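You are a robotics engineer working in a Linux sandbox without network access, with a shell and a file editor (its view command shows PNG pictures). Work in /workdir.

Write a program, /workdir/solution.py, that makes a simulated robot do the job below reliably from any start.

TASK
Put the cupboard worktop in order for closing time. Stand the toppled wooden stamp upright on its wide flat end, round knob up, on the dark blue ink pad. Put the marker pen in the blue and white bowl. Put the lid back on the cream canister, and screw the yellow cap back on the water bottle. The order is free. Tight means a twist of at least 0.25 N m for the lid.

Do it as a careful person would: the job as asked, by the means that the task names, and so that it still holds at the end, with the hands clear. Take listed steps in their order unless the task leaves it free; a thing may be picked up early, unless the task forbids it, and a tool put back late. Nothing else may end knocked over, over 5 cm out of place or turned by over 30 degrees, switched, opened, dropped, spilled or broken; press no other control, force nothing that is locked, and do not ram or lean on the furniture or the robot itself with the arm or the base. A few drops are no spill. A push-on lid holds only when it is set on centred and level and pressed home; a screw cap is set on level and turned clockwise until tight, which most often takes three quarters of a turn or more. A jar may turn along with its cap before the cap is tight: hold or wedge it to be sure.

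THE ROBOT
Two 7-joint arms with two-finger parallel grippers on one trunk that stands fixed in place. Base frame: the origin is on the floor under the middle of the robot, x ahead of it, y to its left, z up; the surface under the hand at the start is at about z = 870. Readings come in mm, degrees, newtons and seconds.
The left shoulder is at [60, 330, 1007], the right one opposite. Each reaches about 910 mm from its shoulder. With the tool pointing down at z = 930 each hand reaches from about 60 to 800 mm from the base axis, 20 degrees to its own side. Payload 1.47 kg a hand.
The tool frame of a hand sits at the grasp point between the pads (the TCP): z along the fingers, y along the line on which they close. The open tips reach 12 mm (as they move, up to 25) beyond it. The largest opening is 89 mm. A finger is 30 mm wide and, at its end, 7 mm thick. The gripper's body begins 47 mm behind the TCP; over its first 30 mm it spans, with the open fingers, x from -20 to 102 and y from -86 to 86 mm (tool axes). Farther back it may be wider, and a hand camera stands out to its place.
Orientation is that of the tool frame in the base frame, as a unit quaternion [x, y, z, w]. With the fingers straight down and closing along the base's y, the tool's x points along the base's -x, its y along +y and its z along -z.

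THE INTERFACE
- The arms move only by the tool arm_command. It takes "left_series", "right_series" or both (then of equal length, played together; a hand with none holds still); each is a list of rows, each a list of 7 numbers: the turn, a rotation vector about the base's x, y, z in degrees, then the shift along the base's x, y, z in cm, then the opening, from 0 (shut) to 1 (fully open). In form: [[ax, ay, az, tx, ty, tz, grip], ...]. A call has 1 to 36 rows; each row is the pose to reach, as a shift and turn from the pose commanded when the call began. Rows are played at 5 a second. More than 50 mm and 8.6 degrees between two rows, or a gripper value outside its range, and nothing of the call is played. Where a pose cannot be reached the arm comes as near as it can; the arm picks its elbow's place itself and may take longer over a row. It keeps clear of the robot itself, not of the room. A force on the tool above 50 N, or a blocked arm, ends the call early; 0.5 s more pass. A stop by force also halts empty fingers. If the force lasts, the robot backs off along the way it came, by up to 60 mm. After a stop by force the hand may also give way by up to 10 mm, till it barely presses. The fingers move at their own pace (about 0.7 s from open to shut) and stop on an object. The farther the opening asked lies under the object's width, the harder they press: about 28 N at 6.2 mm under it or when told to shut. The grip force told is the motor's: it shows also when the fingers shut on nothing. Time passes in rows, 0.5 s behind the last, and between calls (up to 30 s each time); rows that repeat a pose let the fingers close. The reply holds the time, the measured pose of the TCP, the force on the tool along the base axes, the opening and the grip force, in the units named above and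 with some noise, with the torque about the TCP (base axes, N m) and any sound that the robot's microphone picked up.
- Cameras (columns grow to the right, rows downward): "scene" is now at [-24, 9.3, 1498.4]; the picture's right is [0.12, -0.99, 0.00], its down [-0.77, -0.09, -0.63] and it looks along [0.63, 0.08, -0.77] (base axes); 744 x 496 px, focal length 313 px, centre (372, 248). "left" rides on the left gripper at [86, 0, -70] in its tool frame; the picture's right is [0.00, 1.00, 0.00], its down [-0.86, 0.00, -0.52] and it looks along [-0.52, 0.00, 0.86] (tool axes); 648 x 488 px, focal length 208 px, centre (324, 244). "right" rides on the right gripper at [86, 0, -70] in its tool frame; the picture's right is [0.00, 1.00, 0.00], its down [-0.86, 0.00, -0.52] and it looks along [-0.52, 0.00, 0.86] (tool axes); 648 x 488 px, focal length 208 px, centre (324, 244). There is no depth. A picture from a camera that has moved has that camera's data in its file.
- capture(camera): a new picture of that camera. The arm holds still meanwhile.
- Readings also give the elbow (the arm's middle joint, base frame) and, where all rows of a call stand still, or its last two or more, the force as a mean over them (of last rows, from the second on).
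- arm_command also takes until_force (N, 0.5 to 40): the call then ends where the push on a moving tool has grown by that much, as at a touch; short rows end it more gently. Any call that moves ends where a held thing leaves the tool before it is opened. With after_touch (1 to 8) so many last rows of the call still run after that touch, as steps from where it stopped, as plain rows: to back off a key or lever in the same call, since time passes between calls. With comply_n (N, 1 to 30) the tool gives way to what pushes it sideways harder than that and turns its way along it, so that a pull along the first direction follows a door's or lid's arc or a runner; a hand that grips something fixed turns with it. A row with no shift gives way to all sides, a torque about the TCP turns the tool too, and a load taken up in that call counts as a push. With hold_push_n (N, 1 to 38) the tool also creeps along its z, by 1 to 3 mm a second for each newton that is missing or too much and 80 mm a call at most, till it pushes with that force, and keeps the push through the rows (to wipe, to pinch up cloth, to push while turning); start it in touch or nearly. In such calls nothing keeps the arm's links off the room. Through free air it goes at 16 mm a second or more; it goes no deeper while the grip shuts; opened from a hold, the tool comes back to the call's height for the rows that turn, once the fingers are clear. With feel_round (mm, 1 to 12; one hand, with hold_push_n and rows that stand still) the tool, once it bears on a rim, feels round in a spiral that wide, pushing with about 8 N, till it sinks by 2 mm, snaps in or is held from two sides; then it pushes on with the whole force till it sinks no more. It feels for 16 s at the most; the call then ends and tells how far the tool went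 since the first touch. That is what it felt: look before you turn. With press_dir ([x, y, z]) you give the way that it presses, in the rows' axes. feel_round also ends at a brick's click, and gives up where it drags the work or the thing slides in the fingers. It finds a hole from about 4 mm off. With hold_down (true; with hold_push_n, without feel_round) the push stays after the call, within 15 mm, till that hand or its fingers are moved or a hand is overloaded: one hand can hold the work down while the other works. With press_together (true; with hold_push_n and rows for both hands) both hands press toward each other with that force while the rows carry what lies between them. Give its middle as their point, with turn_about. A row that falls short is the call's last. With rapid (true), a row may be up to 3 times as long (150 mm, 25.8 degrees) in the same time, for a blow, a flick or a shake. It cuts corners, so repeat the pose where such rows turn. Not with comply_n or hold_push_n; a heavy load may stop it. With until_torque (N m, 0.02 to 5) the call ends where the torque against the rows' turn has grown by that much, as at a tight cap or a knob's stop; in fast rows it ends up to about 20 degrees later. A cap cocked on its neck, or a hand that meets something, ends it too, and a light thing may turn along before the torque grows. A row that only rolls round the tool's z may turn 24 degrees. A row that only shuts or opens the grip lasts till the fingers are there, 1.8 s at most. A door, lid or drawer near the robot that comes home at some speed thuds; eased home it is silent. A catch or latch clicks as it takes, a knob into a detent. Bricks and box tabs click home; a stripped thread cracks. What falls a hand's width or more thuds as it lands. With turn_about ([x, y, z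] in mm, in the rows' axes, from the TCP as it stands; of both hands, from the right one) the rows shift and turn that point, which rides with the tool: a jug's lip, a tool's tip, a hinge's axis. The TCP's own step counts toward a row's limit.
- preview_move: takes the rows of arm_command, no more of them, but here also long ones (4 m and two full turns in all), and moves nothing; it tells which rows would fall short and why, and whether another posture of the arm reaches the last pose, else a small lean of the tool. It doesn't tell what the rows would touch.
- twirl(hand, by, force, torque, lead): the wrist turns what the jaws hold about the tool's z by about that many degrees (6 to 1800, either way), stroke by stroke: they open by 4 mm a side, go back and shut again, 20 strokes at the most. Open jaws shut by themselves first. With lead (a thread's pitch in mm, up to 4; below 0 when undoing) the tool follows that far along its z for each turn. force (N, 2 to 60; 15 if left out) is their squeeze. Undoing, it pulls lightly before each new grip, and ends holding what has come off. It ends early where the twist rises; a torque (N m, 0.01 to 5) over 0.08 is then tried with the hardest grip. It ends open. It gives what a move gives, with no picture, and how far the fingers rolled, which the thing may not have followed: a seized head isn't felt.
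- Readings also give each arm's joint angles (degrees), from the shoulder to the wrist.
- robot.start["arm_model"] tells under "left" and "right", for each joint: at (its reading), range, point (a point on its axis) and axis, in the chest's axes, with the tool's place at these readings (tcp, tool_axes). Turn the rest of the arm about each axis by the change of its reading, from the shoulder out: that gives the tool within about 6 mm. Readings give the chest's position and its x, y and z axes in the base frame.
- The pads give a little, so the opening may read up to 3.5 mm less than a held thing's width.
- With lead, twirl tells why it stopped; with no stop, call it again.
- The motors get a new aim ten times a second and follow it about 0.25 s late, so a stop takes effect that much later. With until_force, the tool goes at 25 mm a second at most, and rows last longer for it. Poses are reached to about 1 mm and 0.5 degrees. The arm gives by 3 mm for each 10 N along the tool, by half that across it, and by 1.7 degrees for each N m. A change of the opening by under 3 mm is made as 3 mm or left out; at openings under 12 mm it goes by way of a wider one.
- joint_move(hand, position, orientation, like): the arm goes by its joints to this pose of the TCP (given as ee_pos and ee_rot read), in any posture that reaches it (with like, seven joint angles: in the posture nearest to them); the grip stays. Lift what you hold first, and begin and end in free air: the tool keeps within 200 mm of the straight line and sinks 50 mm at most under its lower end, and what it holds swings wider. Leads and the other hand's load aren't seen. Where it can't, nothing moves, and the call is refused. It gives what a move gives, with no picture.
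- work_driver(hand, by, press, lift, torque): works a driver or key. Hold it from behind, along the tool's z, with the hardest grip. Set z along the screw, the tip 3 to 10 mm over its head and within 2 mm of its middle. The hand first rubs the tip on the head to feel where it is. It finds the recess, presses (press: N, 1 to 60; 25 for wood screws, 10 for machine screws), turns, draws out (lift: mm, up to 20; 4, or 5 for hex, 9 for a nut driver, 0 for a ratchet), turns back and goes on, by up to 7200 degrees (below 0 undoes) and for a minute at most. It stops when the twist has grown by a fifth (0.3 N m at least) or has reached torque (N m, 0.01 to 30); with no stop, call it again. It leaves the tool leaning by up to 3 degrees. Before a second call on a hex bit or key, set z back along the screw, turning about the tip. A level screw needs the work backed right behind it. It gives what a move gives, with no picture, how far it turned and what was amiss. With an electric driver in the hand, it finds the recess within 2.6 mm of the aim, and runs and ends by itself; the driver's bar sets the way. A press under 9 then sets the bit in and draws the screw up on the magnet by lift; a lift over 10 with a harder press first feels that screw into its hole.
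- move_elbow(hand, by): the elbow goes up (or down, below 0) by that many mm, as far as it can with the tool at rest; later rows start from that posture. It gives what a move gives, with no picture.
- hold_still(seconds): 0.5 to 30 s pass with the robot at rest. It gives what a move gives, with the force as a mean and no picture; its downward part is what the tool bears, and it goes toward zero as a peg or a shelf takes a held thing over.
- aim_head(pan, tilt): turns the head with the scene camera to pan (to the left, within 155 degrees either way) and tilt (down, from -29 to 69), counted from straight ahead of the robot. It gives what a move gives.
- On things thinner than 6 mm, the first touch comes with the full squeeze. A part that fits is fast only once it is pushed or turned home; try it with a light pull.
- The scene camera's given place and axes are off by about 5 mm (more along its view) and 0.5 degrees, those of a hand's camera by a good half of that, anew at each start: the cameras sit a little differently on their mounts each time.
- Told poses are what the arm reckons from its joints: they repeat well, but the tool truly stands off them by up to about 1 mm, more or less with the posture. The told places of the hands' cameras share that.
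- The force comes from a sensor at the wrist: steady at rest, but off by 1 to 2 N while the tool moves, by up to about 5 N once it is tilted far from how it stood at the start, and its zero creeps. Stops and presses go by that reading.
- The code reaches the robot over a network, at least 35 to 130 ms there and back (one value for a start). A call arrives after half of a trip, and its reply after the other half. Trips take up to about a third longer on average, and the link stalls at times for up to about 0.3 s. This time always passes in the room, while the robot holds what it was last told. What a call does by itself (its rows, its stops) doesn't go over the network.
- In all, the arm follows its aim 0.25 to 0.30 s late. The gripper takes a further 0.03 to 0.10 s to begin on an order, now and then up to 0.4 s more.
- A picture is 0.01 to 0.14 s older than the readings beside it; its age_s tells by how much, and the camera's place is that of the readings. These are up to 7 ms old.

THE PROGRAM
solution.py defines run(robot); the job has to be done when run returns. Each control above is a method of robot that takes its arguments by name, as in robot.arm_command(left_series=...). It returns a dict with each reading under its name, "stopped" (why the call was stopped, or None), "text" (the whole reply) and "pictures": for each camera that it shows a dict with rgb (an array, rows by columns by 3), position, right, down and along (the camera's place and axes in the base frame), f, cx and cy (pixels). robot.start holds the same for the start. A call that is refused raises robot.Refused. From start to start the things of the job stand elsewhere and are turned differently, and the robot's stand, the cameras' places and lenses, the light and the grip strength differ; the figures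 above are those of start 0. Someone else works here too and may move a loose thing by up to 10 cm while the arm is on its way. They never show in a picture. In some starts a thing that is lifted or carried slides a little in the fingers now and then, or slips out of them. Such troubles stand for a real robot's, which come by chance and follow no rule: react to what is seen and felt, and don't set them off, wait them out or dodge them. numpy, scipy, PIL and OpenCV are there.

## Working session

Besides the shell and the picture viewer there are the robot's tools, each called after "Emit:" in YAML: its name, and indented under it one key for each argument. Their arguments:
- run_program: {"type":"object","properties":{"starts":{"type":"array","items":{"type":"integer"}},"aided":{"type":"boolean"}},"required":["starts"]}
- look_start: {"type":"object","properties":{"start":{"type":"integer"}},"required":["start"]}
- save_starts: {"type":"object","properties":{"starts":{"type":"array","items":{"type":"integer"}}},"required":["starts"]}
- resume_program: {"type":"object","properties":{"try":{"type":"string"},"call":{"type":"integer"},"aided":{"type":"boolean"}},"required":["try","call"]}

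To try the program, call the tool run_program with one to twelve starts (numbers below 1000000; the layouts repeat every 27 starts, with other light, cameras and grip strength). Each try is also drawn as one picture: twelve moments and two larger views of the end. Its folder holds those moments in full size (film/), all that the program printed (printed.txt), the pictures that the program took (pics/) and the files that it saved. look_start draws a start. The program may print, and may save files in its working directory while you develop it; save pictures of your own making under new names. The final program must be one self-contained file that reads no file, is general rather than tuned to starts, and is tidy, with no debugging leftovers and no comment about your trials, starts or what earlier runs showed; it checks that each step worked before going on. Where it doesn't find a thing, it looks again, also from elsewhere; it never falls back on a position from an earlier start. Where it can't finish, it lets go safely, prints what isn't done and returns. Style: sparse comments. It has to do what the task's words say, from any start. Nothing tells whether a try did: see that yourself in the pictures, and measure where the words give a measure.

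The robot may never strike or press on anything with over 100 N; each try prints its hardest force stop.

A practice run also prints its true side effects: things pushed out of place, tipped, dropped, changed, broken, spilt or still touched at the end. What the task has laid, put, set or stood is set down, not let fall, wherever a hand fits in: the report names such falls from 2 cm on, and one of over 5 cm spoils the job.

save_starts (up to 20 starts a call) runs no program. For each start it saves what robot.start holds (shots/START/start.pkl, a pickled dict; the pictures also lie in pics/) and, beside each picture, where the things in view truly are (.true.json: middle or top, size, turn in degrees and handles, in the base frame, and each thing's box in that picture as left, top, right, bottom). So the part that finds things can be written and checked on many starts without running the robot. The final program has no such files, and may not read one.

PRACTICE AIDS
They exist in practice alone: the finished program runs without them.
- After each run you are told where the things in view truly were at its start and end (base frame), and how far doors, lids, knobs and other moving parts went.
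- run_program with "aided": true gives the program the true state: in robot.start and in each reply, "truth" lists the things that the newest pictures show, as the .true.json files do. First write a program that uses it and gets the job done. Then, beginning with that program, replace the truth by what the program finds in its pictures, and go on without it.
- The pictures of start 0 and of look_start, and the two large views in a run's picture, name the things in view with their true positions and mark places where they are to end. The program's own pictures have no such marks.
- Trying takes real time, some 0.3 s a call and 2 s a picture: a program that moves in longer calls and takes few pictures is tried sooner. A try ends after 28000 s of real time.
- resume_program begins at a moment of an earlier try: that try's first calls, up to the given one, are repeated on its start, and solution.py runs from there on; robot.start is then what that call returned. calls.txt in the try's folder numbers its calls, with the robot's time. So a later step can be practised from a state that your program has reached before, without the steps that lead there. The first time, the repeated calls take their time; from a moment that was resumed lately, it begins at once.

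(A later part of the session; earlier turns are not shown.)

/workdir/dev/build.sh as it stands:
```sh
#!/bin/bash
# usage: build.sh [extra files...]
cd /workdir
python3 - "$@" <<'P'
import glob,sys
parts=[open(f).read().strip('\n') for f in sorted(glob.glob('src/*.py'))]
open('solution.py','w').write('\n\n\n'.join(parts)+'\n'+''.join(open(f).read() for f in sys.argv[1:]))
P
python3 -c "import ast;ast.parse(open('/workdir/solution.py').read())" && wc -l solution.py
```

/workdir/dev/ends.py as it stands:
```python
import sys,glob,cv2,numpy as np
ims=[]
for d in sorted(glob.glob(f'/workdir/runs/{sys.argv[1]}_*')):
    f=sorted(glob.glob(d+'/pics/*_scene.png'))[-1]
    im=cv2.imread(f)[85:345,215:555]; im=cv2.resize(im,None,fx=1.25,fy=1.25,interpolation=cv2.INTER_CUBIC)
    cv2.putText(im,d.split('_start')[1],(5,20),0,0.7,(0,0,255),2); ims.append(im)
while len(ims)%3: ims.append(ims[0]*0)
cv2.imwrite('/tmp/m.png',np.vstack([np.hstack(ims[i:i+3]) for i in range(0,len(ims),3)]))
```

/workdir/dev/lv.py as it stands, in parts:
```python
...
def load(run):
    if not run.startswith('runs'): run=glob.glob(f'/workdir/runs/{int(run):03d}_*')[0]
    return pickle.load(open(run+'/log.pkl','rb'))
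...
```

View /tmp/m.png

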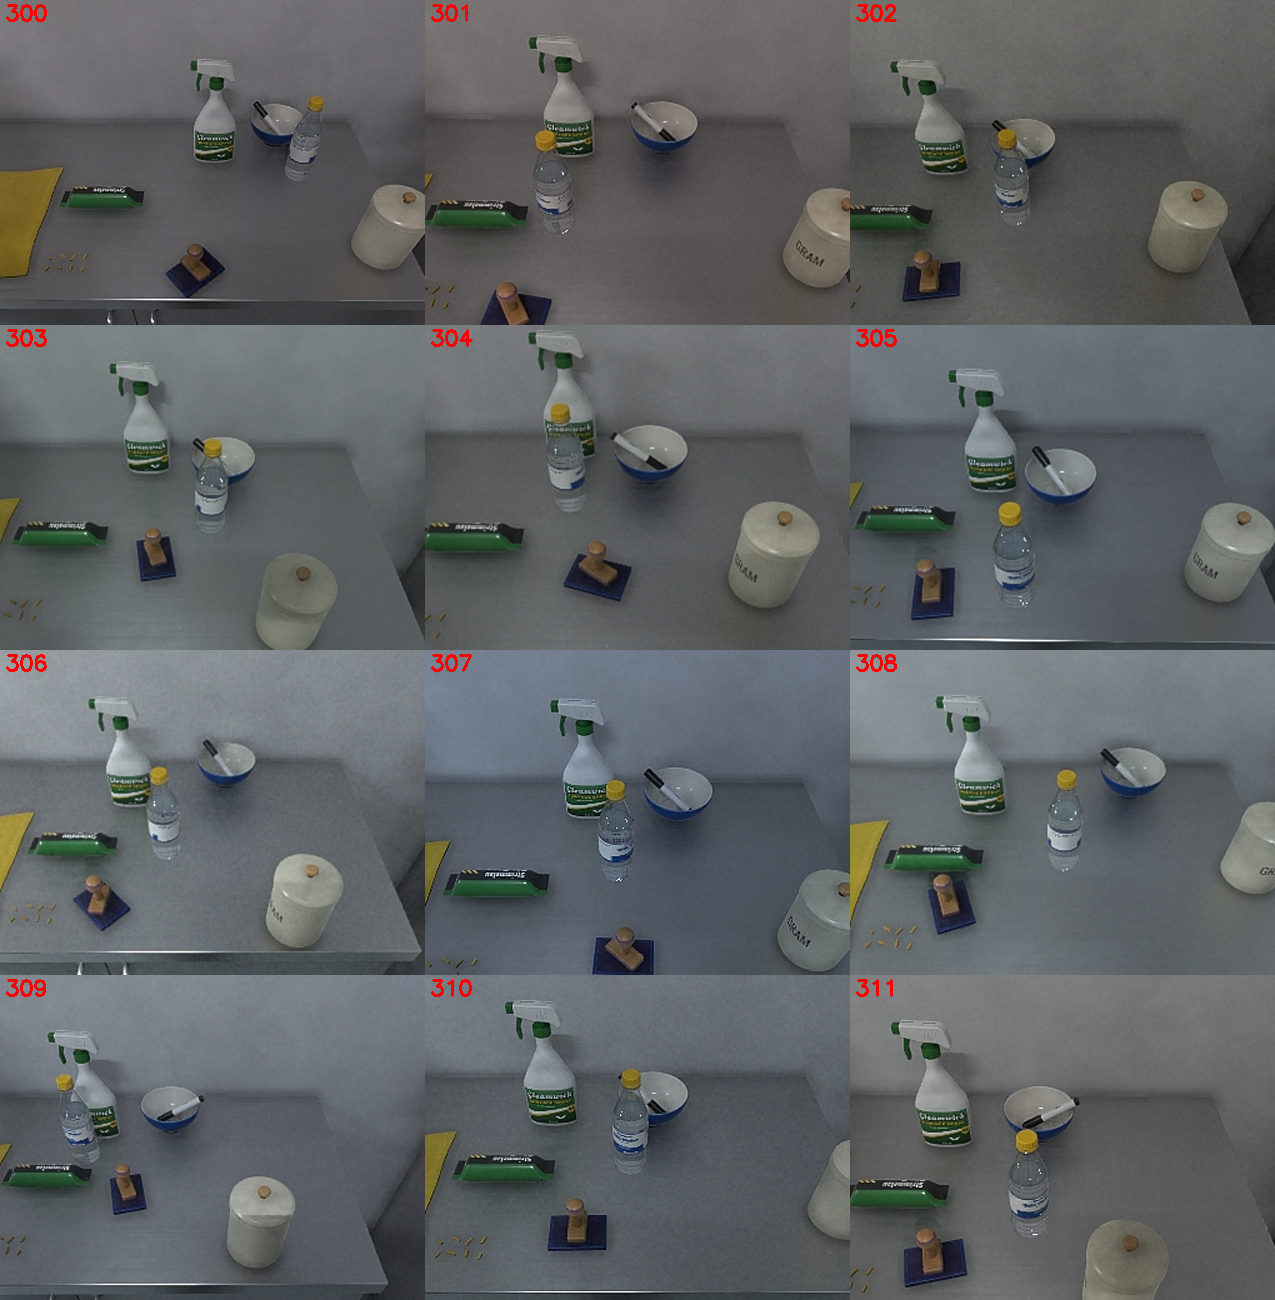

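Emit:
run_program:
  starts: [312,313,314,315,316,317,318,319,320,321,322,323]

```text
start 312: the program ran to its end; ended at 401 s after 191 calls; force stops 0; side effects: none; picture: runs/041_start312/film.png
truly, at the start (base frame, mm): rubber stamp middle [369.0, 315.0, 886.0], turned 100.0 degrees; ink pad middle [312.0, -1.0, 876.0], turned 82.0 degrees; water bottle middle [422.0, 143.0, 976.0], turned 80.0 degrees; canister middle [441.0, -248.0, 937.0], turned -50.0 degrees; marker pen middle [299.0, -169.0, 879.0], turned 118.0 degrees; cereal bowl middle [747.0, -10.0, 904.0], turned 122.0 degrees; lid middle [383.0, 0.0, 876.0], turned 90.0 degrees; spray bottle trigger middle [703.0, 207.0, 1095.0], turned to -0.0 degrees (shut 0.0, open 20.0); roll of bin bags middle [494.0, 330.0, 896.0], turned 90.0 degrees; spray bottle middle [703.0, 171.0, 1005.0], turned -90.0 degrees; sev crumb middle [344.0, 370.0, 872.0], turned 149.0 degrees
truly, at the end (base frame, mm): rubber stamp middle [311.0, 0.0, 922.0], turned 82.0 degrees; ink pad middle [312.0, -1.0, 876.0], turned 82.0 degrees; water bottle middle [422.0, 143.0, 976.0], turned 80.0 degrees; canister middle [442.0, -248.0, 937.0], turned -50.0 degrees; marker pen middle [730.0, 3.0, 919.0], turned 149.0 degrees; cereal bowl middle [747.0, -10.0, 904.0], turned 122.0 degrees; lid middle [442.0, -247.0, 1014.0], turned 90.0 degrees; lid middle [422.0, 143.0, 1080.0], turned -70.0 degrees; roll of bin bags middle [494.0, 330.0, 896.0], turned 90.0 degrees; spray bottle trigger middle [703.0, 207.0, 1095.0], turned to -0.0 degrees (shut 0.0, open 20.0); sev crumb middle [349.0, 391.0, 872.0], turned -117.0 degrees; sev crumb middle [344.0, 370.0, 872.0], turned 149.0 degrees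; sev crumb middle [320.0, 393.0, 872.0], turned -114.0 degrees; sev crumb middle [316.0, 417.0, 872.0], turned 147.0 degrees; sev crumb middle [320.0, 367.0, 872.0], turned 180.0 degrees; microfibre cloth middle [449.0, 621.0, 873.0], its own corners [[623.0, 460.0, 873.0], [608.0, 784.0, 873.0], [285.0, 775.0, 874.0], [300.0, 452.0, 873.0]], 100% lying open
truly, parts that move: spray bottle trigger turns from 0 (shut) to 20 (open) degrees: -0 at the start, -0 to -0 on the way, -0 at the end; right store cupboard door turns from 0 (shut) to 108 (open) degrees: 0 at the start, 0 to 0 on the way, 0 at the end
Trouble: the fingers did not get round the pen.

start 313: the program ran to its end; ended at 312 s after 161 calls; force stops 0; side effects: none; picture: runs/041_start313/film.png
truly, at the start (base frame, mm): rubber stamp middle [360.0, 277.0, 886.0], turned 102.0 degrees; ink pad middle [373.0, 204.0, 876.0], turned -46.0 degrees; water bottle middle [368.0, -99.0, 976.0], turned 132.0 degrees; canister middle [330.0, -330.0, 937.0], turned 33.0 degrees; marker pen middle [435.0, 40.0, 879.0], turned -94.0 degrees; cereal bowl middle [661.0, 14.0, 904.0], turned -46.0 degrees; lid middle [350.0, 22.0, 876.0], turned 90.0 degrees; spray bottle trigger middle [670.0, 228.0, 1095.0], turned to -0.0 degrees (shut 0.0, open 20.0); roll of bin bags middle [494.0, 280.0, 896.0], turned 90.0 degrees; spray bottle middle [670.0, 192.0, 1005.0], turned -90.0 degrees; sev crumb middle [344.0, 320.0, 872.0], turned 149.0 degrees; sev crumb middle [320.0, 317.0, 872.0], turned 180.0 degrees; sev crumb middle [320.0, 343.0, 872.0], turned -114.0 degrees
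truly, at the end (base frame, mm): rubber stamp middle [374.0, 204.0, 922.0], turned -56.0 degrees; ink pad middle [373.0, 204.0, 876.0], turned -46.0 degrees; water bottle middle [368.0, -99.0, 976.0], turned 126.0 degrees; canister middle [330.0, -331.0, 937.0], turned 33.0 degrees; marker pen middle [671.0, 33.0, 919.0], turned -121.0 degrees; cereal bowl middle [661.0, 14.0, 904.0], turned -46.0 degrees; lid middle [330.0, -331.0, 1013.0], turned 74.0 degrees; spray bottle trigger middle [670.0, 228.0, 1095.0], turned to -0.0 degrees (shut 0.0, open 20.0); lid middle [368.0, -99.0, 1080.0], turned 147.0 degrees; roll of bin bags middle [494.0, 280.0, 896.0], turned 90.0 degrees; microfibre cloth middle [449.0, 571.0, 873.0], its own corners [[623.0, 410.0, 873.0], [608.0, 734.0, 873.0], [285.0, 725.0, 874.0], [300.0, 402.0, 873.0]], 100% lying open
truly, parts that move: spray bottle trigger turns from 0 (shut) to 20 (open) degrees: -0 at the start, -0 to -0 on the way, -0 at the end; right store cupboard door turns from 0 (shut) to 108 (open) degrees: 0 at the start, 0 to 0 on the way, 0 at the end

start 314: the program ran to its end; ended at 390 s after 182 calls; force stops 0; side effects: none; picture: runs/041_start314/film.png
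truly, at the start (base frame, mm): rubber stamp middle [369.0, 265.0, 886.0], turned 100.0 degrees; ink pad middle [550.0, 82.0, 876.0], turned -28.0 degrees; water bottle middle [411.0, 49.0, 976.0], turned 150.0 degrees; canister middle [388.0, -318.0, 937.0], turned -122.0 degrees; marker pen middle [531.0, -102.0, 879.0], turned 5.0 degrees; cereal bowl middle [732.0, -134.0, 904.0], turned -58.0 degrees; spray bottle trigger middle [670.0, 77.0, 1095.0], turned to -0.0 degrees (shut 0.0, open 20.0); spray bottle middle [670.0, 41.0, 1005.0], turned -90.0 degrees; roll of bin bags middle [494.0, 280.0, 896.0], turned 90.0 degrees; lid middle [350.0, -130.0, 876.0], turned 90.0 degrees
truly, at the end (base frame, mm): rubber stamp middle [550.0, 82.0, 922.0], turned -9.0 degrees; ink pad middle [550.0, 82.0, 876.0], turned -28.0 degrees; water bottle middle [411.0, 50.0, 976.0], turned 150.0 degrees; canister middle [389.0, -318.0, 937.0], turned -122.0 degrees; marker pen middle [742.0, -111.0, 920.0], turned -118.0 degrees; cereal bowl middle [732.0, -134.0, 904.0], turned -58.0 degrees; lid middle [389.0, -318.0, 1014.0], turned 105.0 degrees; roll of bin bags middle [494.0, 280.0, 896.0], turned 90.0 degrees; lid middle [411.0, 50.0, 1080.0], turned -167.0 degrees; microfibre cloth middle [449.0, 571.0, 873.0], its own corners [[623.0, 411.0, 873.0], [608.0, 734.0, 873.0], [285.0, 725.0, 874.0], [300.0, 402.0, 873.0]], 100% lying open
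truly, parts that move: spray bottle trigger turns from 0 (shut) to 20 (open) degrees: -0 at the start, -0 to -0 on the way, -0 at the end; right store cupboard door turns from 0 (shut) to 108 (open) degrees: 0 at the start, 0 to 0 on the way, 0 at the end
Trouble: the fingers did not get round the pen.

start 315: the program ran to its end; ended at 349 s after 162 calls; force stops 0; side effects: none; picture: runs/041_start315/film.png
truly, at the start (base frame, mm): rubber stamp middle [369.0, 265.0, 886.0], turned 100.0 degrees; ink pad middle [390.0, 148.0, 876.0], turned 100.0 degrees; water bottle middle [480.0, -26.0, 976.0], turned 159.0 degrees; canister middle [413.0, -316.0, 937.0], turned -160.0 degrees; marker pen middle [298.0, -117.0, 879.0], turned -52.0 degrees; cereal bowl middle [725.0, -70.0, 904.0], turned -4.0 degrees; lid middle [350.0, 0.0, 876.0], turned 90.0 degrees; spray bottle trigger middle [670.0, 207.0, 1095.0], turned to -0.0 degrees (shut 0.0, open 20.0)
truly, at the end (base frame, mm): rubber stamp middle [390.0, 149.0, 922.0], turned -20.0 degrees; ink pad middle [390.0, 148.0, 876.0], turned 100.0 degrees; water bottle middle [480.0, -26.0, 976.0], turned 156.0 degrees; canister middle [414.0, -316.0, 937.0], turned -159.0 degrees; marker pen middle [739.0, -52.0, 919.0], turned 59.0 degrees; cereal bowl middle [725.0, -70.0, 904.0], turned -4.0 degrees; lid middle [414.0, -316.0, 1014.0], turned 75.0 degrees; spray bottle trigger middle [670.0, 207.0, 1095.0], turned to -0.0 degrees (shut 0.0, open 20.0); roll of bin bags middle [494.0, 280.0, 896.0], turned 90.0 degrees; microfibre cloth middle [449.0, 571.0, 873.0], its own corners [[623.0, 410.0, 873.0], [608.0, 734.0, 873.0], [285.0, 725.0, 874.0], [300.0, 402.0,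 873.0]], 100% lying open; lid middle [480.0, -26.0, 1080.0], turned -148.0 degrees
truly, parts that move: spray bottle trigger turns from 0 (shut) to 20 (open) degrees: -0 at the start, -0 to -0 on the way, -0 at the end; right store cupboard door turns from 0 (shut) to 108 (open) degrees: 0 at the start, 0 to 0 on the way, 0 at the end

start 316: the program ran to its end; ended at 578 s after 267 calls; force stops 0; side effects: none; picture: runs/041_start316/film.png
truly, at the start (base frame, mm): rubber stamp middle [319.0, 265.0, 886.0], turned 100.0 degrees; ink pad middle [560.0, 180.0, 876.0], turned -60.0 degrees; water bottle middle [401.0, 120.0, 976.0], turned -96.0 degrees; canister middle [282.0, -247.0, 937.0], turned 117.0 degrees; marker pen middle [469.0, -231.0, 879.0], turned -168.0 degrees; cereal bowl middle [564.0, -39.0, 904.0], turned -65.0 degrees; spray bottle trigger middle [714.0, 157.0, 1095.0], turned to -0.0 degrees (shut 0.0, open 20.0); roll of bin bags middle [444.0, 280.0, 896.0], turned 90.0 degrees; lid middle [394.0, -50.0, 876.0], turned 90.0 degrees; sev crumb middle [294.0, 320.0, 872.0], turned 149.0 degrees; sev crumb middle [270.0, 317.0, 872.0], turned 180.0 degrees; spray bottle middle [714.0, 121.0, 1005.0], turned -90.0 degrees
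truly, at the end (base frame, mm): rubber stamp middle [561.0, 180.0, 922.0], turned 170.0 degrees; ink pad middle [560.0, 180.0, 876.0], turned -61.0 degrees; water bottle middle [403.0, 120.0, 976.0], turned -98.0 degrees; canister middle [282.0, -247.0, 937.0], turned 117.0 degrees; marker pen middle [580.0, -54.0, 919.0], turned 135.0 degrees; cereal bowl middle [564.0, -39.0, 904.0], turned -65.0 degrees; lid middle [282.0, -247.0, 1013.0], turned 90.0 degrees; lid middle [403.0, 120.0, 1080.0], turned -70.0 degrees; roll of bin bags middle [444.0, 280.0, 896.0], turned 90.0 degrees; microfibre cloth middle [399.0, 571.0, 873.0], its own corners [[573.0, 410.0, 873.0], [558.0, 734.0, 873.0], [235.0, 725.0, 874.0], [250.0, 402.0, 873.0]], 100% lying open; spray bottle trigger middle [714.0, 157.0, 1095.0], turned to -0.0 degrees (shut 0.0, open 20.0)
truly, parts that move: spray bottle trigger turns from 0 (shut) to 20 (open) degrees: -0 at the start, -0 to -0 on the way, -0 at the end; right store cupboard door turns from 0 (shut) to 108 (open) degrees: 0 at the start, 0 to 0 on the way, 0 at the end
Trouble: the cap does not go over the neck.
Trouble: the pad is not where it was.

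start 317: the program ran to its end; ended at 391 s after 183 calls; force stops 0; side effects: none; picture: runs/041_start317/film.png
truly, at the start (base frame, mm): rubber stamp middle [419.0, 315.0, 886.0], turned 100.0 degrees; ink pad middle [352.0, 197.0, 876.0], turned -45.0 degrees; water bottle middle [461.0, 36.0, 976.0], turned 128.0 degrees; canister middle [413.0, -200.0, 937.0], turned -90.0 degrees; marker pen middle [323.0, -192.0, 879.0], turned 78.0 degrees; cereal bowl middle [804.0, -52.0, 904.0], turned 131.0 degrees; spray bottle trigger middle [673.0, 207.0, 1095.0], turned to -0.0 degrees (shut 0.0, open 20.0); lid middle [353.0, 0.0, 876.0], turned 90.0 degrees; spray bottle middle [673.0, 171.0, 1005.0], turned -90.0 degrees; roll of bin bags middle [544.0, 330.0, 896.0], turned 90.0 degrees
truly, at the end (base frame, mm): rubber stamp middle [353.0, 197.0, 922.0], turned -36.0 degrees; ink pad middle [352.0, 197.0, 876.0], turned -45.0 degrees; water bottle middle [461.0, 37.0, 976.0], turned 125.0 degrees; canister middle [414.0, -200.0, 937.0], turned -90.0 degrees; marker pen middle [817.0, -34.0, 919.0], turned 60.0 degrees; cereal bowl middle [804.0, -52.0, 904.0], turned 131.0 degrees; lid middle [414.0, -200.0, 1013.0], turned 90.0 degrees; spray bottle trigger middle [673.0, 207.0, 1095.0], turned to -0.0 degrees (shut 0.0, open 20.0); sev crumb middle [370.0, 393.0, 872.0], turned -114.0 degrees; roll of bin bags middle [544.0, 330.0, 896.0], turned 90.0 degrees; lid middle [461.0, 37.0, 1080.0], turned -97.0 degrees
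truly, parts that move: spray bottle trigger turns from 0 (shut) to 20 (open) degrees: -0 at the start, -0 to -0 on the way, -0 at the end; right store cupboard door turns from 0 (shut) to 108 (open) degrees: 0 at the start, 0 to 0 on the way, 0 at the end
Trouble: the pen is not where it was.

start 318: the program ran to its end; ended at 497 s after 225 calls; force stops 0; side effects: none; picture: runs/041_start318/film.png
truly, at the start (base frame, mm): rubber stamp middle [369.0, 315.0, 886.0], turned 100.0 degrees; ink pad middle [286.0, 231.0, 876.0], turned 106.0 degrees; water bottle middle [408.0, 165.0, 976.0], turned 63.0 degrees; canister middle [320.0, -251.0, 937.0], turned -176.0 degrees; marker pen middle [373.0, -75.0, 879.0], turned -97.0 degrees; cereal bowl middle [708.0, -59.0, 904.0], turned 139.0 degrees; spray bottle trigger middle [632.0, 207.0, 1095.0], turned to -0.0 degrees (shut 0.0, open 20.0); spray bottle middle [632.0, 171.0, 1005.0], turned -90.0 degrees; lid middle [312.0, 0.0, 876.0], turned 90.0 degrees; roll of bin bags middle [494.0, 330.0, 896.0], turned 90.0 degrees; sev crumb middle [343.0, 370.0, 872.0], turned 149.0 degrees; lid middle [532.0, -200.0, 892.0], turned 90.0 degrees
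truly, at the end (base frame, mm): rubber stamp middle [287.0, 231.0, 922.0], turned 166.0 degrees; ink pad middle [286.0, 231.0, 876.0], turned 106.0 degrees; water bottle middle [408.0, 166.0, 976.0], turned 63.0 degrees; canister middle [321.0, -251.0, 937.0], turned -176.0 degrees; marker pen middle [720.0, -41.0, 919.0], turned 60.0 degrees; cereal bowl middle [708.0, -59.0, 904.0], turned 139.0 degrees; lid middle [408.0, 166.0, 1080.0], turned 37.0 degrees; lid middle [321.0, -251.0, 1013.0], turned 106.0 degrees; spray bottle trigger middle [632.0, 207.0, 1095.0], turned to -0.0 degrees (shut 0.0, open 20.0); roll of bin bags middle [494.0, 330.0, 896.0], turned 90.0 degrees; microfibre cloth middle [449.0, 621.0, 873.0], its own corners [[623.0, 461.0, 873.0], [608.0, 784.0, 873.0], [285.0, 775.0, 874.0], [300.0, 452.0, 873.0]], 100% lying open; spray bottle middle [632.0, 171.0, 1005.0], turned -90.0 degrees
truly, parts that move: spray bottle trigger turns from 0 (shut) to 20 (open) degrees: -0 at the start, -0 to -0 on the way, -0 at the end; right store cupboard door turns from 0 (shut) to 108 (open) degrees: 0 at the start, 0 to 0 on the way, 0 at the end
Trouble: the fingers did not get round the stamp.
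The stamp is laid out in a clear place first.
Trouble: the stamp does not sit in the fingers as it should.

start 319: the program ran to its end; ended at 323 s after 157 calls; force stops 0; side effects: none; picture: runs/041_start319/film.png
truly, at the start (base frame, mm): rubber stamp middle [421.0, 328.0, 886.0], turned 81.0 degrees; ink pad middle [322.0, 280.0, 876.0], turned 176.0 degrees; water bottle middle [495.0, 67.0, 976.0], turned -85.0 degrees; canister middle [435.0, -260.0, 937.0], turned 80.0 degrees; marker pen middle [356.0, -121.0, 879.0], turned -21.0 degrees; cereal bowl middle [716.0, -56.0, 904.0], turned -43.0 degrees; lid middle [350.0, -41.0, 876.0], turned 90.0 degrees; lid middle [570.0, -241.0, 892.0], turned 90.0 degrees; spray bottle trigger middle [670.0, 166.0, 1095.0], turned to -0.0 degrees (shut 0.0, open 20.0)
truly, at the end (base frame, mm): rubber stamp middle [322.0, 279.0, 922.0], turned -4.0 degrees; ink pad middle [322.0, 280.0, 876.0], turned 176.0 degrees; water bottle middle [495.0, 67.0, 976.0], turned -85.0 degrees; canister middle [436.0, -259.0, 937.0], turned 80.0 degrees; marker pen middle [732.0, -39.0, 919.0], turned 59.0 degrees; cereal bowl middle [716.0, -56.0, 904.0], turned -43.0 degrees; lid middle [436.0, -259.0, 1013.0], turned 90.0 degrees; roll of bin bags middle [494.0, 330.0, 896.0], turned 90.0 degrees; spray bottle trigger middle [670.0, 166.0, 1095.0], turned to -0.0 degrees (shut 0.0, open 20.0); lid middle [495.0, 67.0, 1080.0], turned -114.0 degrees; sev crumb middle [343.0, 370.0, 872.0], turned 149.0 degrees; sev crumb middle [319.0, 368.0, 872.0], turned 180.0 degrees; microfibre cloth middle [449.0, 621.0, 873.0], its own corners [[623.0, 461.0, 873.0], [608.0, 784.0, 873.0], [285.0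, 775.0, 874.0], [300.0, 452.0, 873.0]], 100% lying open
truly, parts that move: spray bottle trigger turns from 0 (shut) to 20 (open) degrees: -0 at the start, -0 to -0 on the way, -0 at the end; right store cupboard door turns from 0 (shut) to 108 (open) degrees: 0 at the start, 0 to 0 on the way, 0 at the end

start 320: the program ran to its end; ended at 327 s after 159 calls; force stops 0; side effects: none; picture: runs/041_start320/film.png
truly, at the start (base frame, mm): rubber stamp middle [367.0, 316.0, 886.0], turned 96.0 degrees; ink pad middle [372.0, 247.0, 876.0], turned 163.0 degrees; water bottle middle [555.0, 4.0, 976.0], turned -162.0 degrees; canister middle [441.0, -121.0, 937.0], turned -18.0 degrees; marker pen middle [345.0, -189.0, 879.0], turned 95.0 degrees; cereal bowl middle [722.0, -5.0, 904.0], turned 157.0 degrees; lid middle [394.0, 0.0, 876.0], turned 90.0 degrees; spray bottle trigger middle [714.0, 207.0, 1095.0], turned to -0.0 degrees (shut 0.0, open 20.0); roll of bin bags middle [494.0, 330.0, 896.0], turned 90.0 degrees; sev crumb middle [344.0, 370.0, 872.0], turned 149.0 degrees; sev crumb middle [320.0, 367.0, 872.0], turned 180.0 degrees; sev crumb middle [320.0, 393.0, 872.0], turned -114.0 degrees; spray bottle middle [714.0, 171.0, 1005.0], turned -90.0 degrees
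truly, at the end (base frame, mm): rubber stamp middle [373.0, 245.0, 922.0], turned -177.0 degrees; ink pad middle [372.0, 247.0, 876.0], turned 163.0 degrees; water bottle middle [554.0, 5.0, 976.0], turned -163.0 degrees; canister middle [442.0, -121.0, 937.0], turned -18.0 degrees; marker pen middle [736.0, 15.0, 920.0], turned 57.0 degrees; cereal bowl middle [722.0, -5.0, 904.0], turned 157.0 degrees; roll of bin bags middle [494.0, 330.0, 896.0], turned 90.0 degrees; lid middle [442.0, -121.0, 1013.0], turned 105.0 degrees; spray bottle trigger middle [714.0, 207.0, 1095.0], turned to -0.0 degrees (shut 0.0, open 20.0); microfibre cloth middle [449.0, 621.0, 873.0], its own corners [[623.0, 460.0, 873.0], [608.0, 784.0, 873.0], [285.0, 775.0, 874.0], [300.0, 452.0, 873.0]], 100% lying open
truly, parts that move: spray bottle trigger turns from 0 (shut) to 20 (open) degrees: -0 at the start, -0 to -0 on the way, -0 at the end; right store cupboard door turns from 0 (shut) to 108 (open) degrees: 0 at the start, 0 to 0 on the way, 0 at the end

start 321: the program ran to its end; ended at 356 s after 166 calls; force stops 0; side effects: none; picture: runs/041_start321/film.png
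truly, at the start (base frame, mm): rubber stamp middle [419.0, 265.0, 886.0], turned 100.0 degrees; ink pad middle [408.0, 80.0, 876.0], turned -145.0 degrees; water bottle middle [615.0, 44.0, 976.0], turned 62.0 degrees; canister middle [423.0, -313.0, 937.0], turned -108.0 degrees; marker pen middle [403.0, -174.0, 879.0], turned -167.0 degrees; cereal bowl middle [798.0, -32.0, 904.0], turned 84.0 degrees; lid middle [486.0, -50.0, 876.0], turned 90.0 degrees; roll of bin bags middle [544.0, 280.0, 896.0], turned 90.0 degrees; sev crumb middle [370.0, 317.0, 872.0], turned 180.0 degrees
truly, at the end (base frame, mm): rubber stamp middle [409.0, 79.0, 922.0], turned 35.0 degrees; ink pad middle [408.0, 80.0, 876.0], turned -145.0 degrees; water bottle middle [615.0, 43.0, 976.0], turned 62.0 degrees; canister middle [423.0, -313.0, 937.0], turned -108.0 degrees; marker pen middle [814.0, -16.0, 919.0], turned -135.0 degrees; cereal bowl middle [798.0, -32.0, 904.0], turned 83.0 degrees; lid middle [423.0, -313.0, 1013.0], turned 90.0 degrees; roll of bin bags middle [544.0, 280.0, 896.0], turned 90.0 degrees; microfibre cloth middle [499.0, 571.0, 873.0], its own corners [[673.0, 410.0, 873.0], [658.0, 734.0, 873.0], [335.0, 725.0, 874.0], [350.0, 402.0, 873.0]], 100% lying open
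truly, parts that move: spray bottle trigger turns from 0 (shut) to 20 (open) degrees: -0 at the start, -0 to -0 on the way, -0 at the end; right store cupboard door turns from 0 (shut) to 108 (open) degrees: 0 at the start, 0 to 0 on the way, 0 at the end

start 322: the program ran to its end; ended at 459 s after 216 calls; force stops 0; side effects: none; picture: runs/041_start322/film.png
truly, at the start (base frame, mm): rubber stamp middle [419.0, 215.0, 886.0], turned 100.0 degrees; ink pad middle [372.0, 102.0, 876.0], turned 65.0 degrees; water bottle middle [591.0, 75.0, 976.0], turned 33.0 degrees; canister middle [455.0, -398.0, 937.0], turned -112.0 degrees; marker pen middle [406.0, -95.0, 879.0], turned 179.0 degrees; cereal bowl middle [763.0, -53.0, 904.0], turned -89.0 degrees; lid middle [400.0, -17.0, 876.0], turned 90.0 degrees; spray bottle trigger middle [720.0, 189.0, 1095.0], turned to -0.0 degrees (shut 0.0, open 20.0); roll of bin bags middle [544.0, 230.0, 896.0], turned 90.0 degrees; spray bottle middle [720.0, 153.0, 1005.0], turned -90.0 degrees
truly, at the end (base frame, mm): rubber stamp middle [371.0, 103.0, 922.0], turned -105.0 degrees; ink pad middle [372.0, 102.0, 876.0], turned 65.0 degrees; water bottle middle [591.0, 74.0, 976.0], turned 30.0 degrees; canister middle [456.0, -398.0, 937.0], turned -112.0 degrees; marker pen middle [773.0, -32.0, 919.0], turned -120.0 degrees; cereal bowl middle [763.0, -53.0, 904.0], turned -89.0 degrees; lid middle [456.0, -398.0, 1014.0], turned 75.0 degrees; spray bottle trigger middle [720.0, 189.0, 1095.0], turned to -0.0 degrees (shut 0.0, open 20.0); microfibre cloth middle [499.0, 521.0, 873.0], its own corners [[673.0, 361.0, 873.0], [658.0, 684.0, 873.0], [335.0, 675.0, 874.0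], [350.0, 352.0, 873.0]], 100% lying open; lid middle [591.0, 74.0, 1080.0], turned 154.0 degrees; roll of bin bags middle [544.0, 230.0, 896.0], turned 90.0 degrees
truly, parts that move: spray bottle trigger turns from 0 (shut) to 20 (open) degrees: -0 at the start, -0 to -0 on the way, -0 at the end; right store cupboard door turns from 0 (shut) to 108 (open) degrees: 0 at the start, 0 to 0 on the way, 0 at the end
Trouble: the pen slipped out of the fingers.
Trouble: the stamp slipped out of the fingers.

start 323: the program ran to its end; ended at 341 s after 166 calls; force stops 0; side effects: none; picture: runs/041_start323/film.png
truly, at the start (base frame, mm): rubber stamp middle [420.0, 216.0, 897.0], turned 97.0 degrees; ink pad middle [413.0, 198.0, 876.0], turned -83.0 degrees; water bottle middle [388.0, 33.0, 976.0], turned -159.0 degrees; canister middle [426.0, -243.0, 937.0], turned -84.0 degrees; marker pen middle [450.0, -144.0, 879.0], turned -180.0 degrees; cereal bowl middle [657.0, -95.0, 904.0], turned 77.0 degrees; spray bottle trigger middle [670.0, 153.0, 1095.0], turned to -0.0 degrees (shut 0.0, open 20.0); roll of bin bags middle [494.0, 230.0, 896.0], turned 90.0 degrees; lid middle [350.0, -54.0, 876.0], turned 90.0 degrees; sev crumb middle [346.0, 244.0, 872.0], turned 157.0 degrees; sev crumb middle [344.0, 270.0, 872.0], turned 149.0 degrees; sev crumb middle [320.0, 267.0, 872.0], turned 180.0 degrees; sev crumb middle [320.0, 293.0, 872.0], turned -114.0 degrees; sev crumb middle [316.0, 317.0, 872.0], turned 147.0 degrees; spray bottle middle [670.0, 117.0, 1005.0], turned -90.0 degrees; lid middle [570.0, -254.0, 892.0], turned 90.0 degrees
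truly, at the end (base frame, mm): rubber stamp middle [414.0, 196.0, 922.0], turned -63.0 degrees; ink pad middle [413.0, 198.0, 876.0], turned -83.0 degrees; water bottle middle [388.0, 33.0, 976.0], turned -159.0 degrees; canister middle [428.0, -242.0, 937.0], turned -84.0 degrees; marker pen middle [662.0, -104.0, 925.0], turned 105.0 degrees; cereal bowl middle [657.0, -95.0, 904.0], turned 76.0 degrees; lid middle [428.0, -242.0, 1013.0], turned 104.0 degrees; spray bottle trigger middle [670.0, 153.0, 1095.0], turned to -0.0 degrees (shut 0.0, open 20.0); microfibre cloth middle [449.0, 521.0, 873.0], its own corners [[623.0, 360.0, 873.0], [608.0, 684.0, 873.0], [285.0, 675.0, 874.0], [300.0, 352.0, 873.0]], 100% lying open; roll of bin bags middle [494.0, 230.0, 896.0], turned 90.0 degrees; lid middle [388.0, 33.0, 1080.0], turned -41.0 degrees
truly, parts that move: spray bottle trigger turns from 0 (shut) to 20 (open) degrees: -0 at the start, -0 to -0 on the way, -0 at the end; right store cupboard door turns from 0 (shut) to 108 (open) degrees: 0 at the start, 0 to 0 on the way, 0 at the end
```

```bash
cd /workdir && python3 dev/ends.py 041; sed -n 36,75p runs/041_start316/calls.txt | tr '\n' ';' | cut -c1-1500; ls runs/041_start316/pics | grep png | head -40 | tr '\n' ' '
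```

```text
36 90.8 s arm_command;37 92.1 s arm_command;38 93.7 s arm_command;39 93.8 s capture;40 96.7 s arm_command;41 99.0 s arm_command;42 99.1 s capture;43 99.2 s capture;44 99.3 s capture;45 102.1 s arm_command;46 105.1 s arm_command;47 105.2 s capture;48 122.5 s arm_command;49 124.1 s arm_command;50 124.2 s capture;51 141.5 s arm_command;52 143.2 s arm_command;53 143.2 s capture;54 146.2 s arm_command;55 151.2 s arm_command;56 153.2 s arm_command;57 154.7 s arm_command;58 157.7 s arm_command;59 159.5 s arm_command;60 164.0 s arm_command;61 168.0 s arm_command;62 168.1 s capture;63 168.2 s capture;64 169.5 s arm_command;65 172.3 s arm_command;66 173.4 s arm_command;67 176.4 s arm_command;68 177.6 s arm_command;69 179.7 s arm_command;70 182.2 s arm_command;71 185.9 s arm_command;72 185.9 s capture;73 186.1 s capture;74 186.2 s capture;75 188.8 s arm_command;
000_left.png 000_right.png 000_scene.png 009_scene.png 010_left.png 011_right.png 015_left.png 021_right.png 028_left.png 029_scene.png 031_left.png 035_left.png 040_right.png 041_scene.png 043_right.png 049_right.png 053_right.png 054_scene.png 055_right.png 059_right.png 063_right.png 067_right.png 079_right.png 080_scene.png 090_scene.png 091_left.png 092_right.png 095_left.png 101_right.png 107_left.png 108_scene.png 110_left.png 113_left.png 118_right.png 119_scene.png 121_right.png 126_right.png 127_right.png 131_right.png 132_scene.png 
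```

View /tmp/m.png

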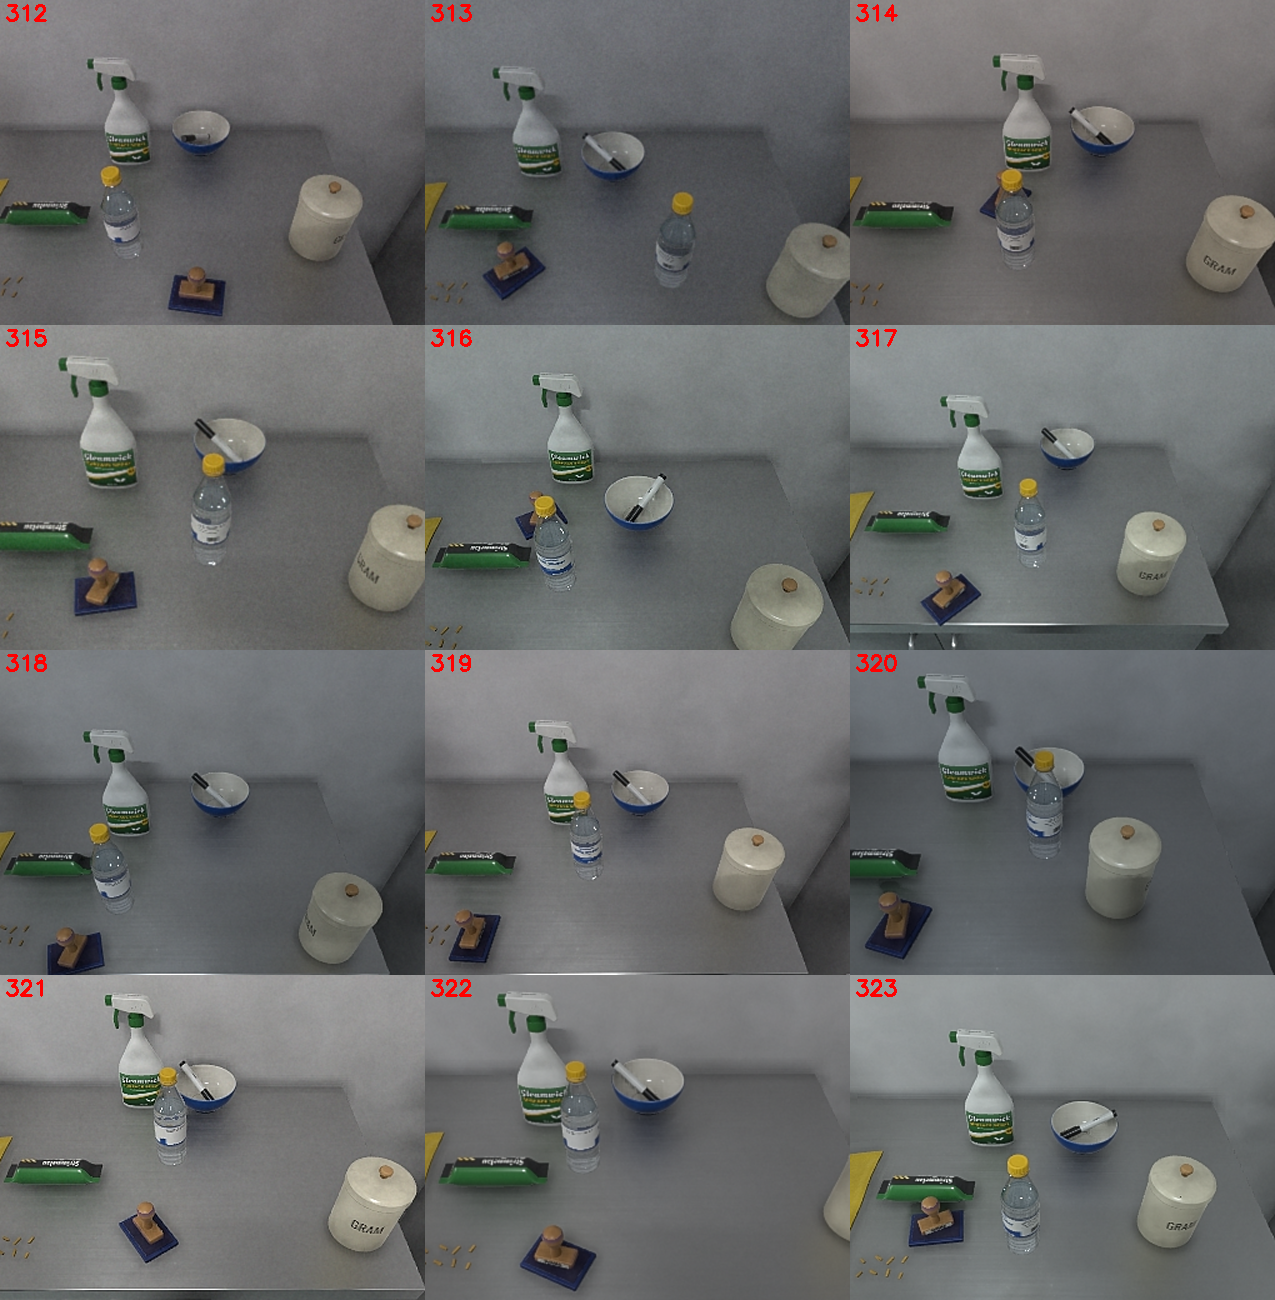

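```bash
cd /workdir && python3 - <<'E'
import cv2,numpy as np,json
d='runs/041_start316/pics/'
ims=[]
for n in ['049_right','055_right','059_right','063_right','067_right','121_right','126_right','127_right','131_right']:
    im=cv2.imread(d+n+'.png')[170:370,224:424]; im=cv2.resize(im,None,fx=2,fy=2,interpolation=cv2.INTER_CUBIC)
    j=json.load(open(d+n+'.json')); print(n,j['position'])
    cv2.putText(im,n,(5,20),0,0.7,(0,0,255),2); ims.append(im)
cv2.imwrite('/tmp/m.png',np.vstack([np.hstack(ims[i:i+3]) for i in range(0,9,3)]))
E
```

```text
049_right [469.4, -93.3, 1001.7]
055_right [463.4, 119.4, 1222.2]
059_right [488.3, 120.0, 1173.4]
063_right [488.6, 120.7, 1173.8]
067_right [487.4, 126.5, 1173.9]
121_right [401.2, -124.9, 1031.3]
126_right [402.7, -122.9, 1002.6]
127_right [402.7, -122.9, 1002.6]
131_right [465.0, 120.5, 1223.9]
```

View /tmp/m.png

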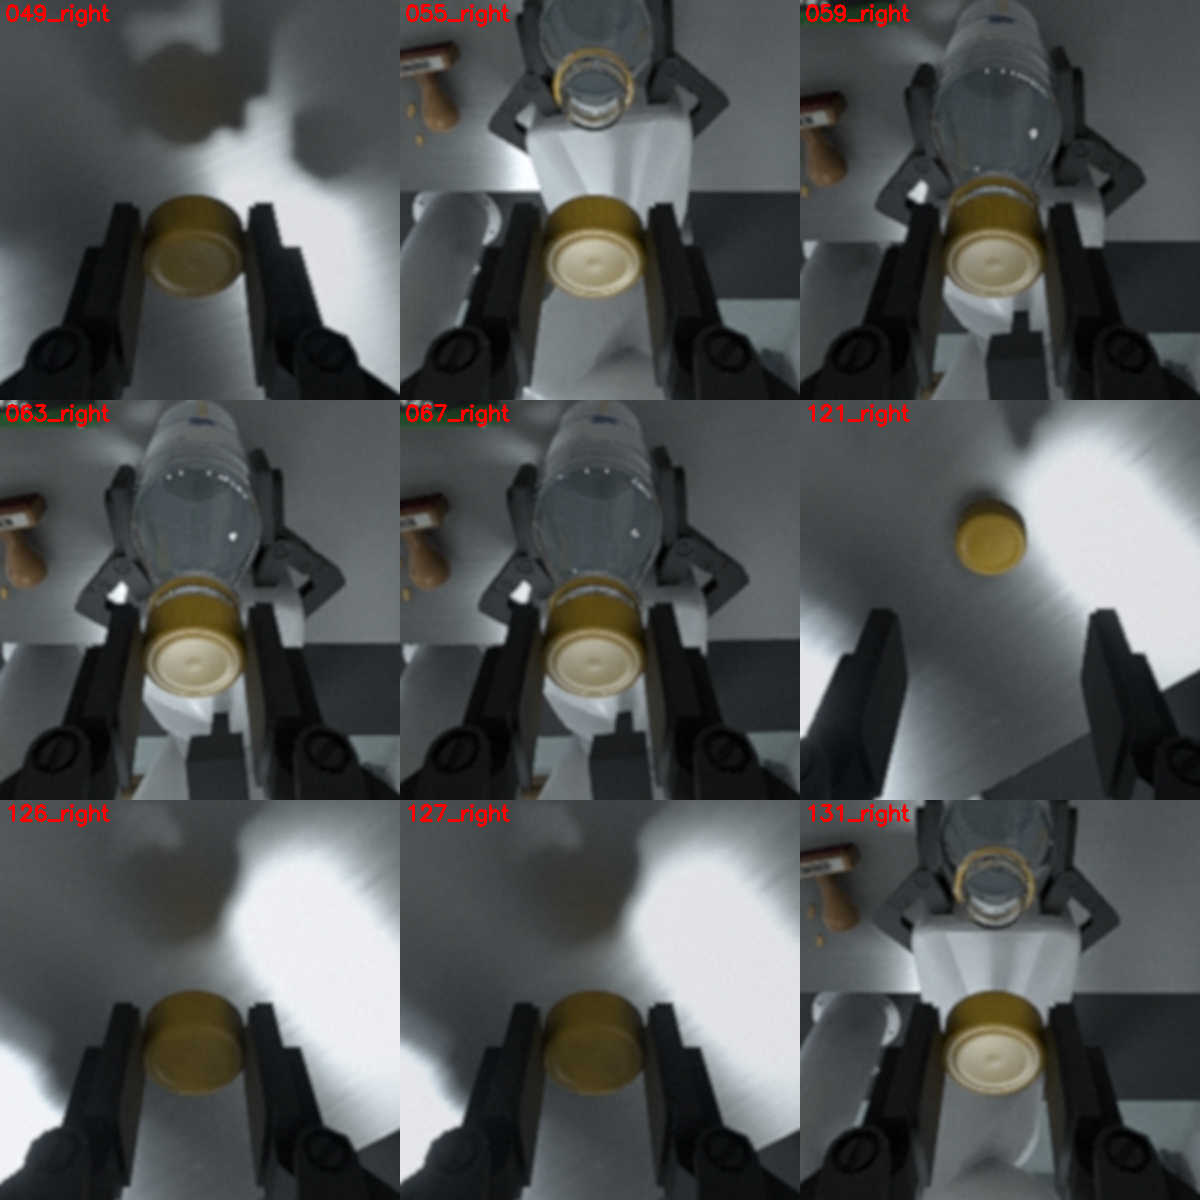

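```bash
cd /workdir && dev/build.sh dev/log.py
```

```text
1876 solution.py
```

Emit:
run_program:
  starts: [316,318]
  aided: true

```text
start 316: the program ran to its end; ended at 462 s after 227 calls; force stops 0; side effects: none; picture: runs/042_start316/film.png
truly, at the start (base frame, mm): rubber stamp middle [319.0, 265.0, 886.0], turned 100.0 degrees; ink pad middle [560.0, 180.0, 876.0], turned -60.0 degrees; water bottle middle [401.0, 120.0, 976.0], turned -96.0 degrees; canister middle [282.0, -247.0, 937.0], turned 117.0 degrees; marker pen middle [469.0, -231.0, 879.0], turned -168.0 degrees; cereal bowl middle [564.0, -39.0, 904.0], turned -65.0 degrees; spray bottle trigger middle [714.0, 157.0, 1095.0], turned to -0.0 degrees (shut 0.0, open 20.0); roll of bin bags middle [444.0, 280.0, 896.0], turned 90.0 degrees; lid middle [394.0, -50.0, 876.0], turned 90.0 degrees; sev crumb middle [294.0, 320.0, 872.0], turned 149.0 degrees; sev crumb middle [270.0, 317.0, 872.0], turned 180.0 degrees; spray bottle middle [714.0, 121.0, 1005.0], turned -90.0 degrees
truly, at the end (base frame, mm): rubber stamp middle [557.0, 179.0, 922.0], turned 169.0 degrees; ink pad middle [560.0, 180.0, 876.0], turned -60.0 degrees; water bottle middle [405.0, 120.0, 976.0], turned -97.0 degrees; canister middle [281.0, -247.0, 937.0], turned 117.0 degrees; marker pen middle [552.0, -20.0, 919.0], turned -61.0 degrees; cereal bowl middle [564.0, -39.0, 904.0], turned -65.0 degrees; lid middle [281.0, -247.0, 1014.0], turned 90.0 degrees; lid middle [405.0, 120.0, 1080.0], turned -66.0 degrees; roll of bin bags middle [444.0, 280.0, 896.0], turned 90.0 degrees; microfibre cloth middle [399.0, 571.0, 873.0], its own corners [[573.0, 410.0, 873.0], [558.0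, 734.0, 873.0], [235.0, 725.0, 874.0], [250.0, 402.0, 873.0]], 100% lying open; spray bottle trigger middle [714.0, 157.0, 1095.0], turned to -0.0 degrees (shut 0.0, open 20.0)
truly, parts that move: spray bottle trigger turns from 0 (shut) to 20 (open) degrees: -0 at the start, -0 to -0 on the way, -0 at the end; right store cupboard door turns from 0 (shut) to 108 (open) degrees: 0 at the start, 0 to 0 on the way, 0 at the end
Trouble: the cap does not go over the neck.

start 318: the program ran to its end; ended at 317 s after 160 calls; force stops 0; side effects: none; picture: runs/042_start318/film.png
truly, at the start (base frame, mm): rubber stamp middle [369.0, 315.0, 886.0], turned 100.0 degrees; ink pad middle [286.0, 231.0, 876.0], turned 106.0 degrees; water bottle middle [408.0, 165.0, 976.0], turned 63.0 degrees; canister middle [320.0, -251.0, 937.0], turned -176.0 degrees; marker pen middle [373.0, -75.0, 879.0], turned -97.0 degrees; cereal bowl middle [708.0, -59.0, 904.0], turned 139.0 degrees; spray bottle trigger middle [632.0, 207.0, 1095.0], turned to -0.0 degrees (shut 0.0, open 20.0); spray bottle middle [632.0, 171.0, 1005.0], turned -90.0 degrees; lid middle [312.0, 0.0, 876.0], turned 90.0 degrees; roll of bin bags middle [494.0, 330.0, 896.0], turned 90.0 degrees; sev crumb middle [343.0, 370.0, 872.0], turned 149.0 degrees; lid middle [532.0, -200.0, 892.0], turned 90.0 degrees
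truly, at the end (base frame, mm): rubber stamp middle [285.0, 232.0, 922.0], turned 176.0 degrees; ink pad middle [286.0, 231.0, 876.0], turned 106.0 degrees; water bottle middle [408.0, 166.0, 976.0], turned 63.0 degrees; canister middle [321.0, -251.0, 937.0], turned -176.0 degrees; marker pen middle [721.0, -40.0, 919.0], turned 60.0 degrees; cereal bowl middle [708.0, -59.0, 904.0], turned 139.0 degrees; lid middle [408.0, 166.0, 1080.0], turned 37.0 degrees; lid middle [321.0, -251.0, 1014.0], turned 90.0 degrees; spray bottle trigger middle [632.0, 207.0, 1095.0], turned to -0.0 degrees (shut 0.0, open 20.0); roll of bin bags middle [494.0, 330.0, 896.0], turned 90.0 degrees; sev crumb middle [343.0, 370.0, 872.0], turned 149.0 degrees; microfibre cloth middle [449.0, 621.0, 873.0], its own corners [[623.0, 461.0, 873.0], [608.0, 784.0, 873.0], [285.0, 775.0, 874.0], [300.0, 452.0, 873.0]], 100% lying open; spray bottle middle [632.0, 171.0, 1005.0], turned -90.0 degrees
truly, parts that move: spray bottle trigger turns from 0 (shut) to 20 (open) degrees: -0 at the start, -0 to -0 on the way, -0 at the end; right store cupboard door turns from 0 (shut) to 108 (open) degrees: 0 at the start, 0 to 0 on the way, 0 at the end
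```

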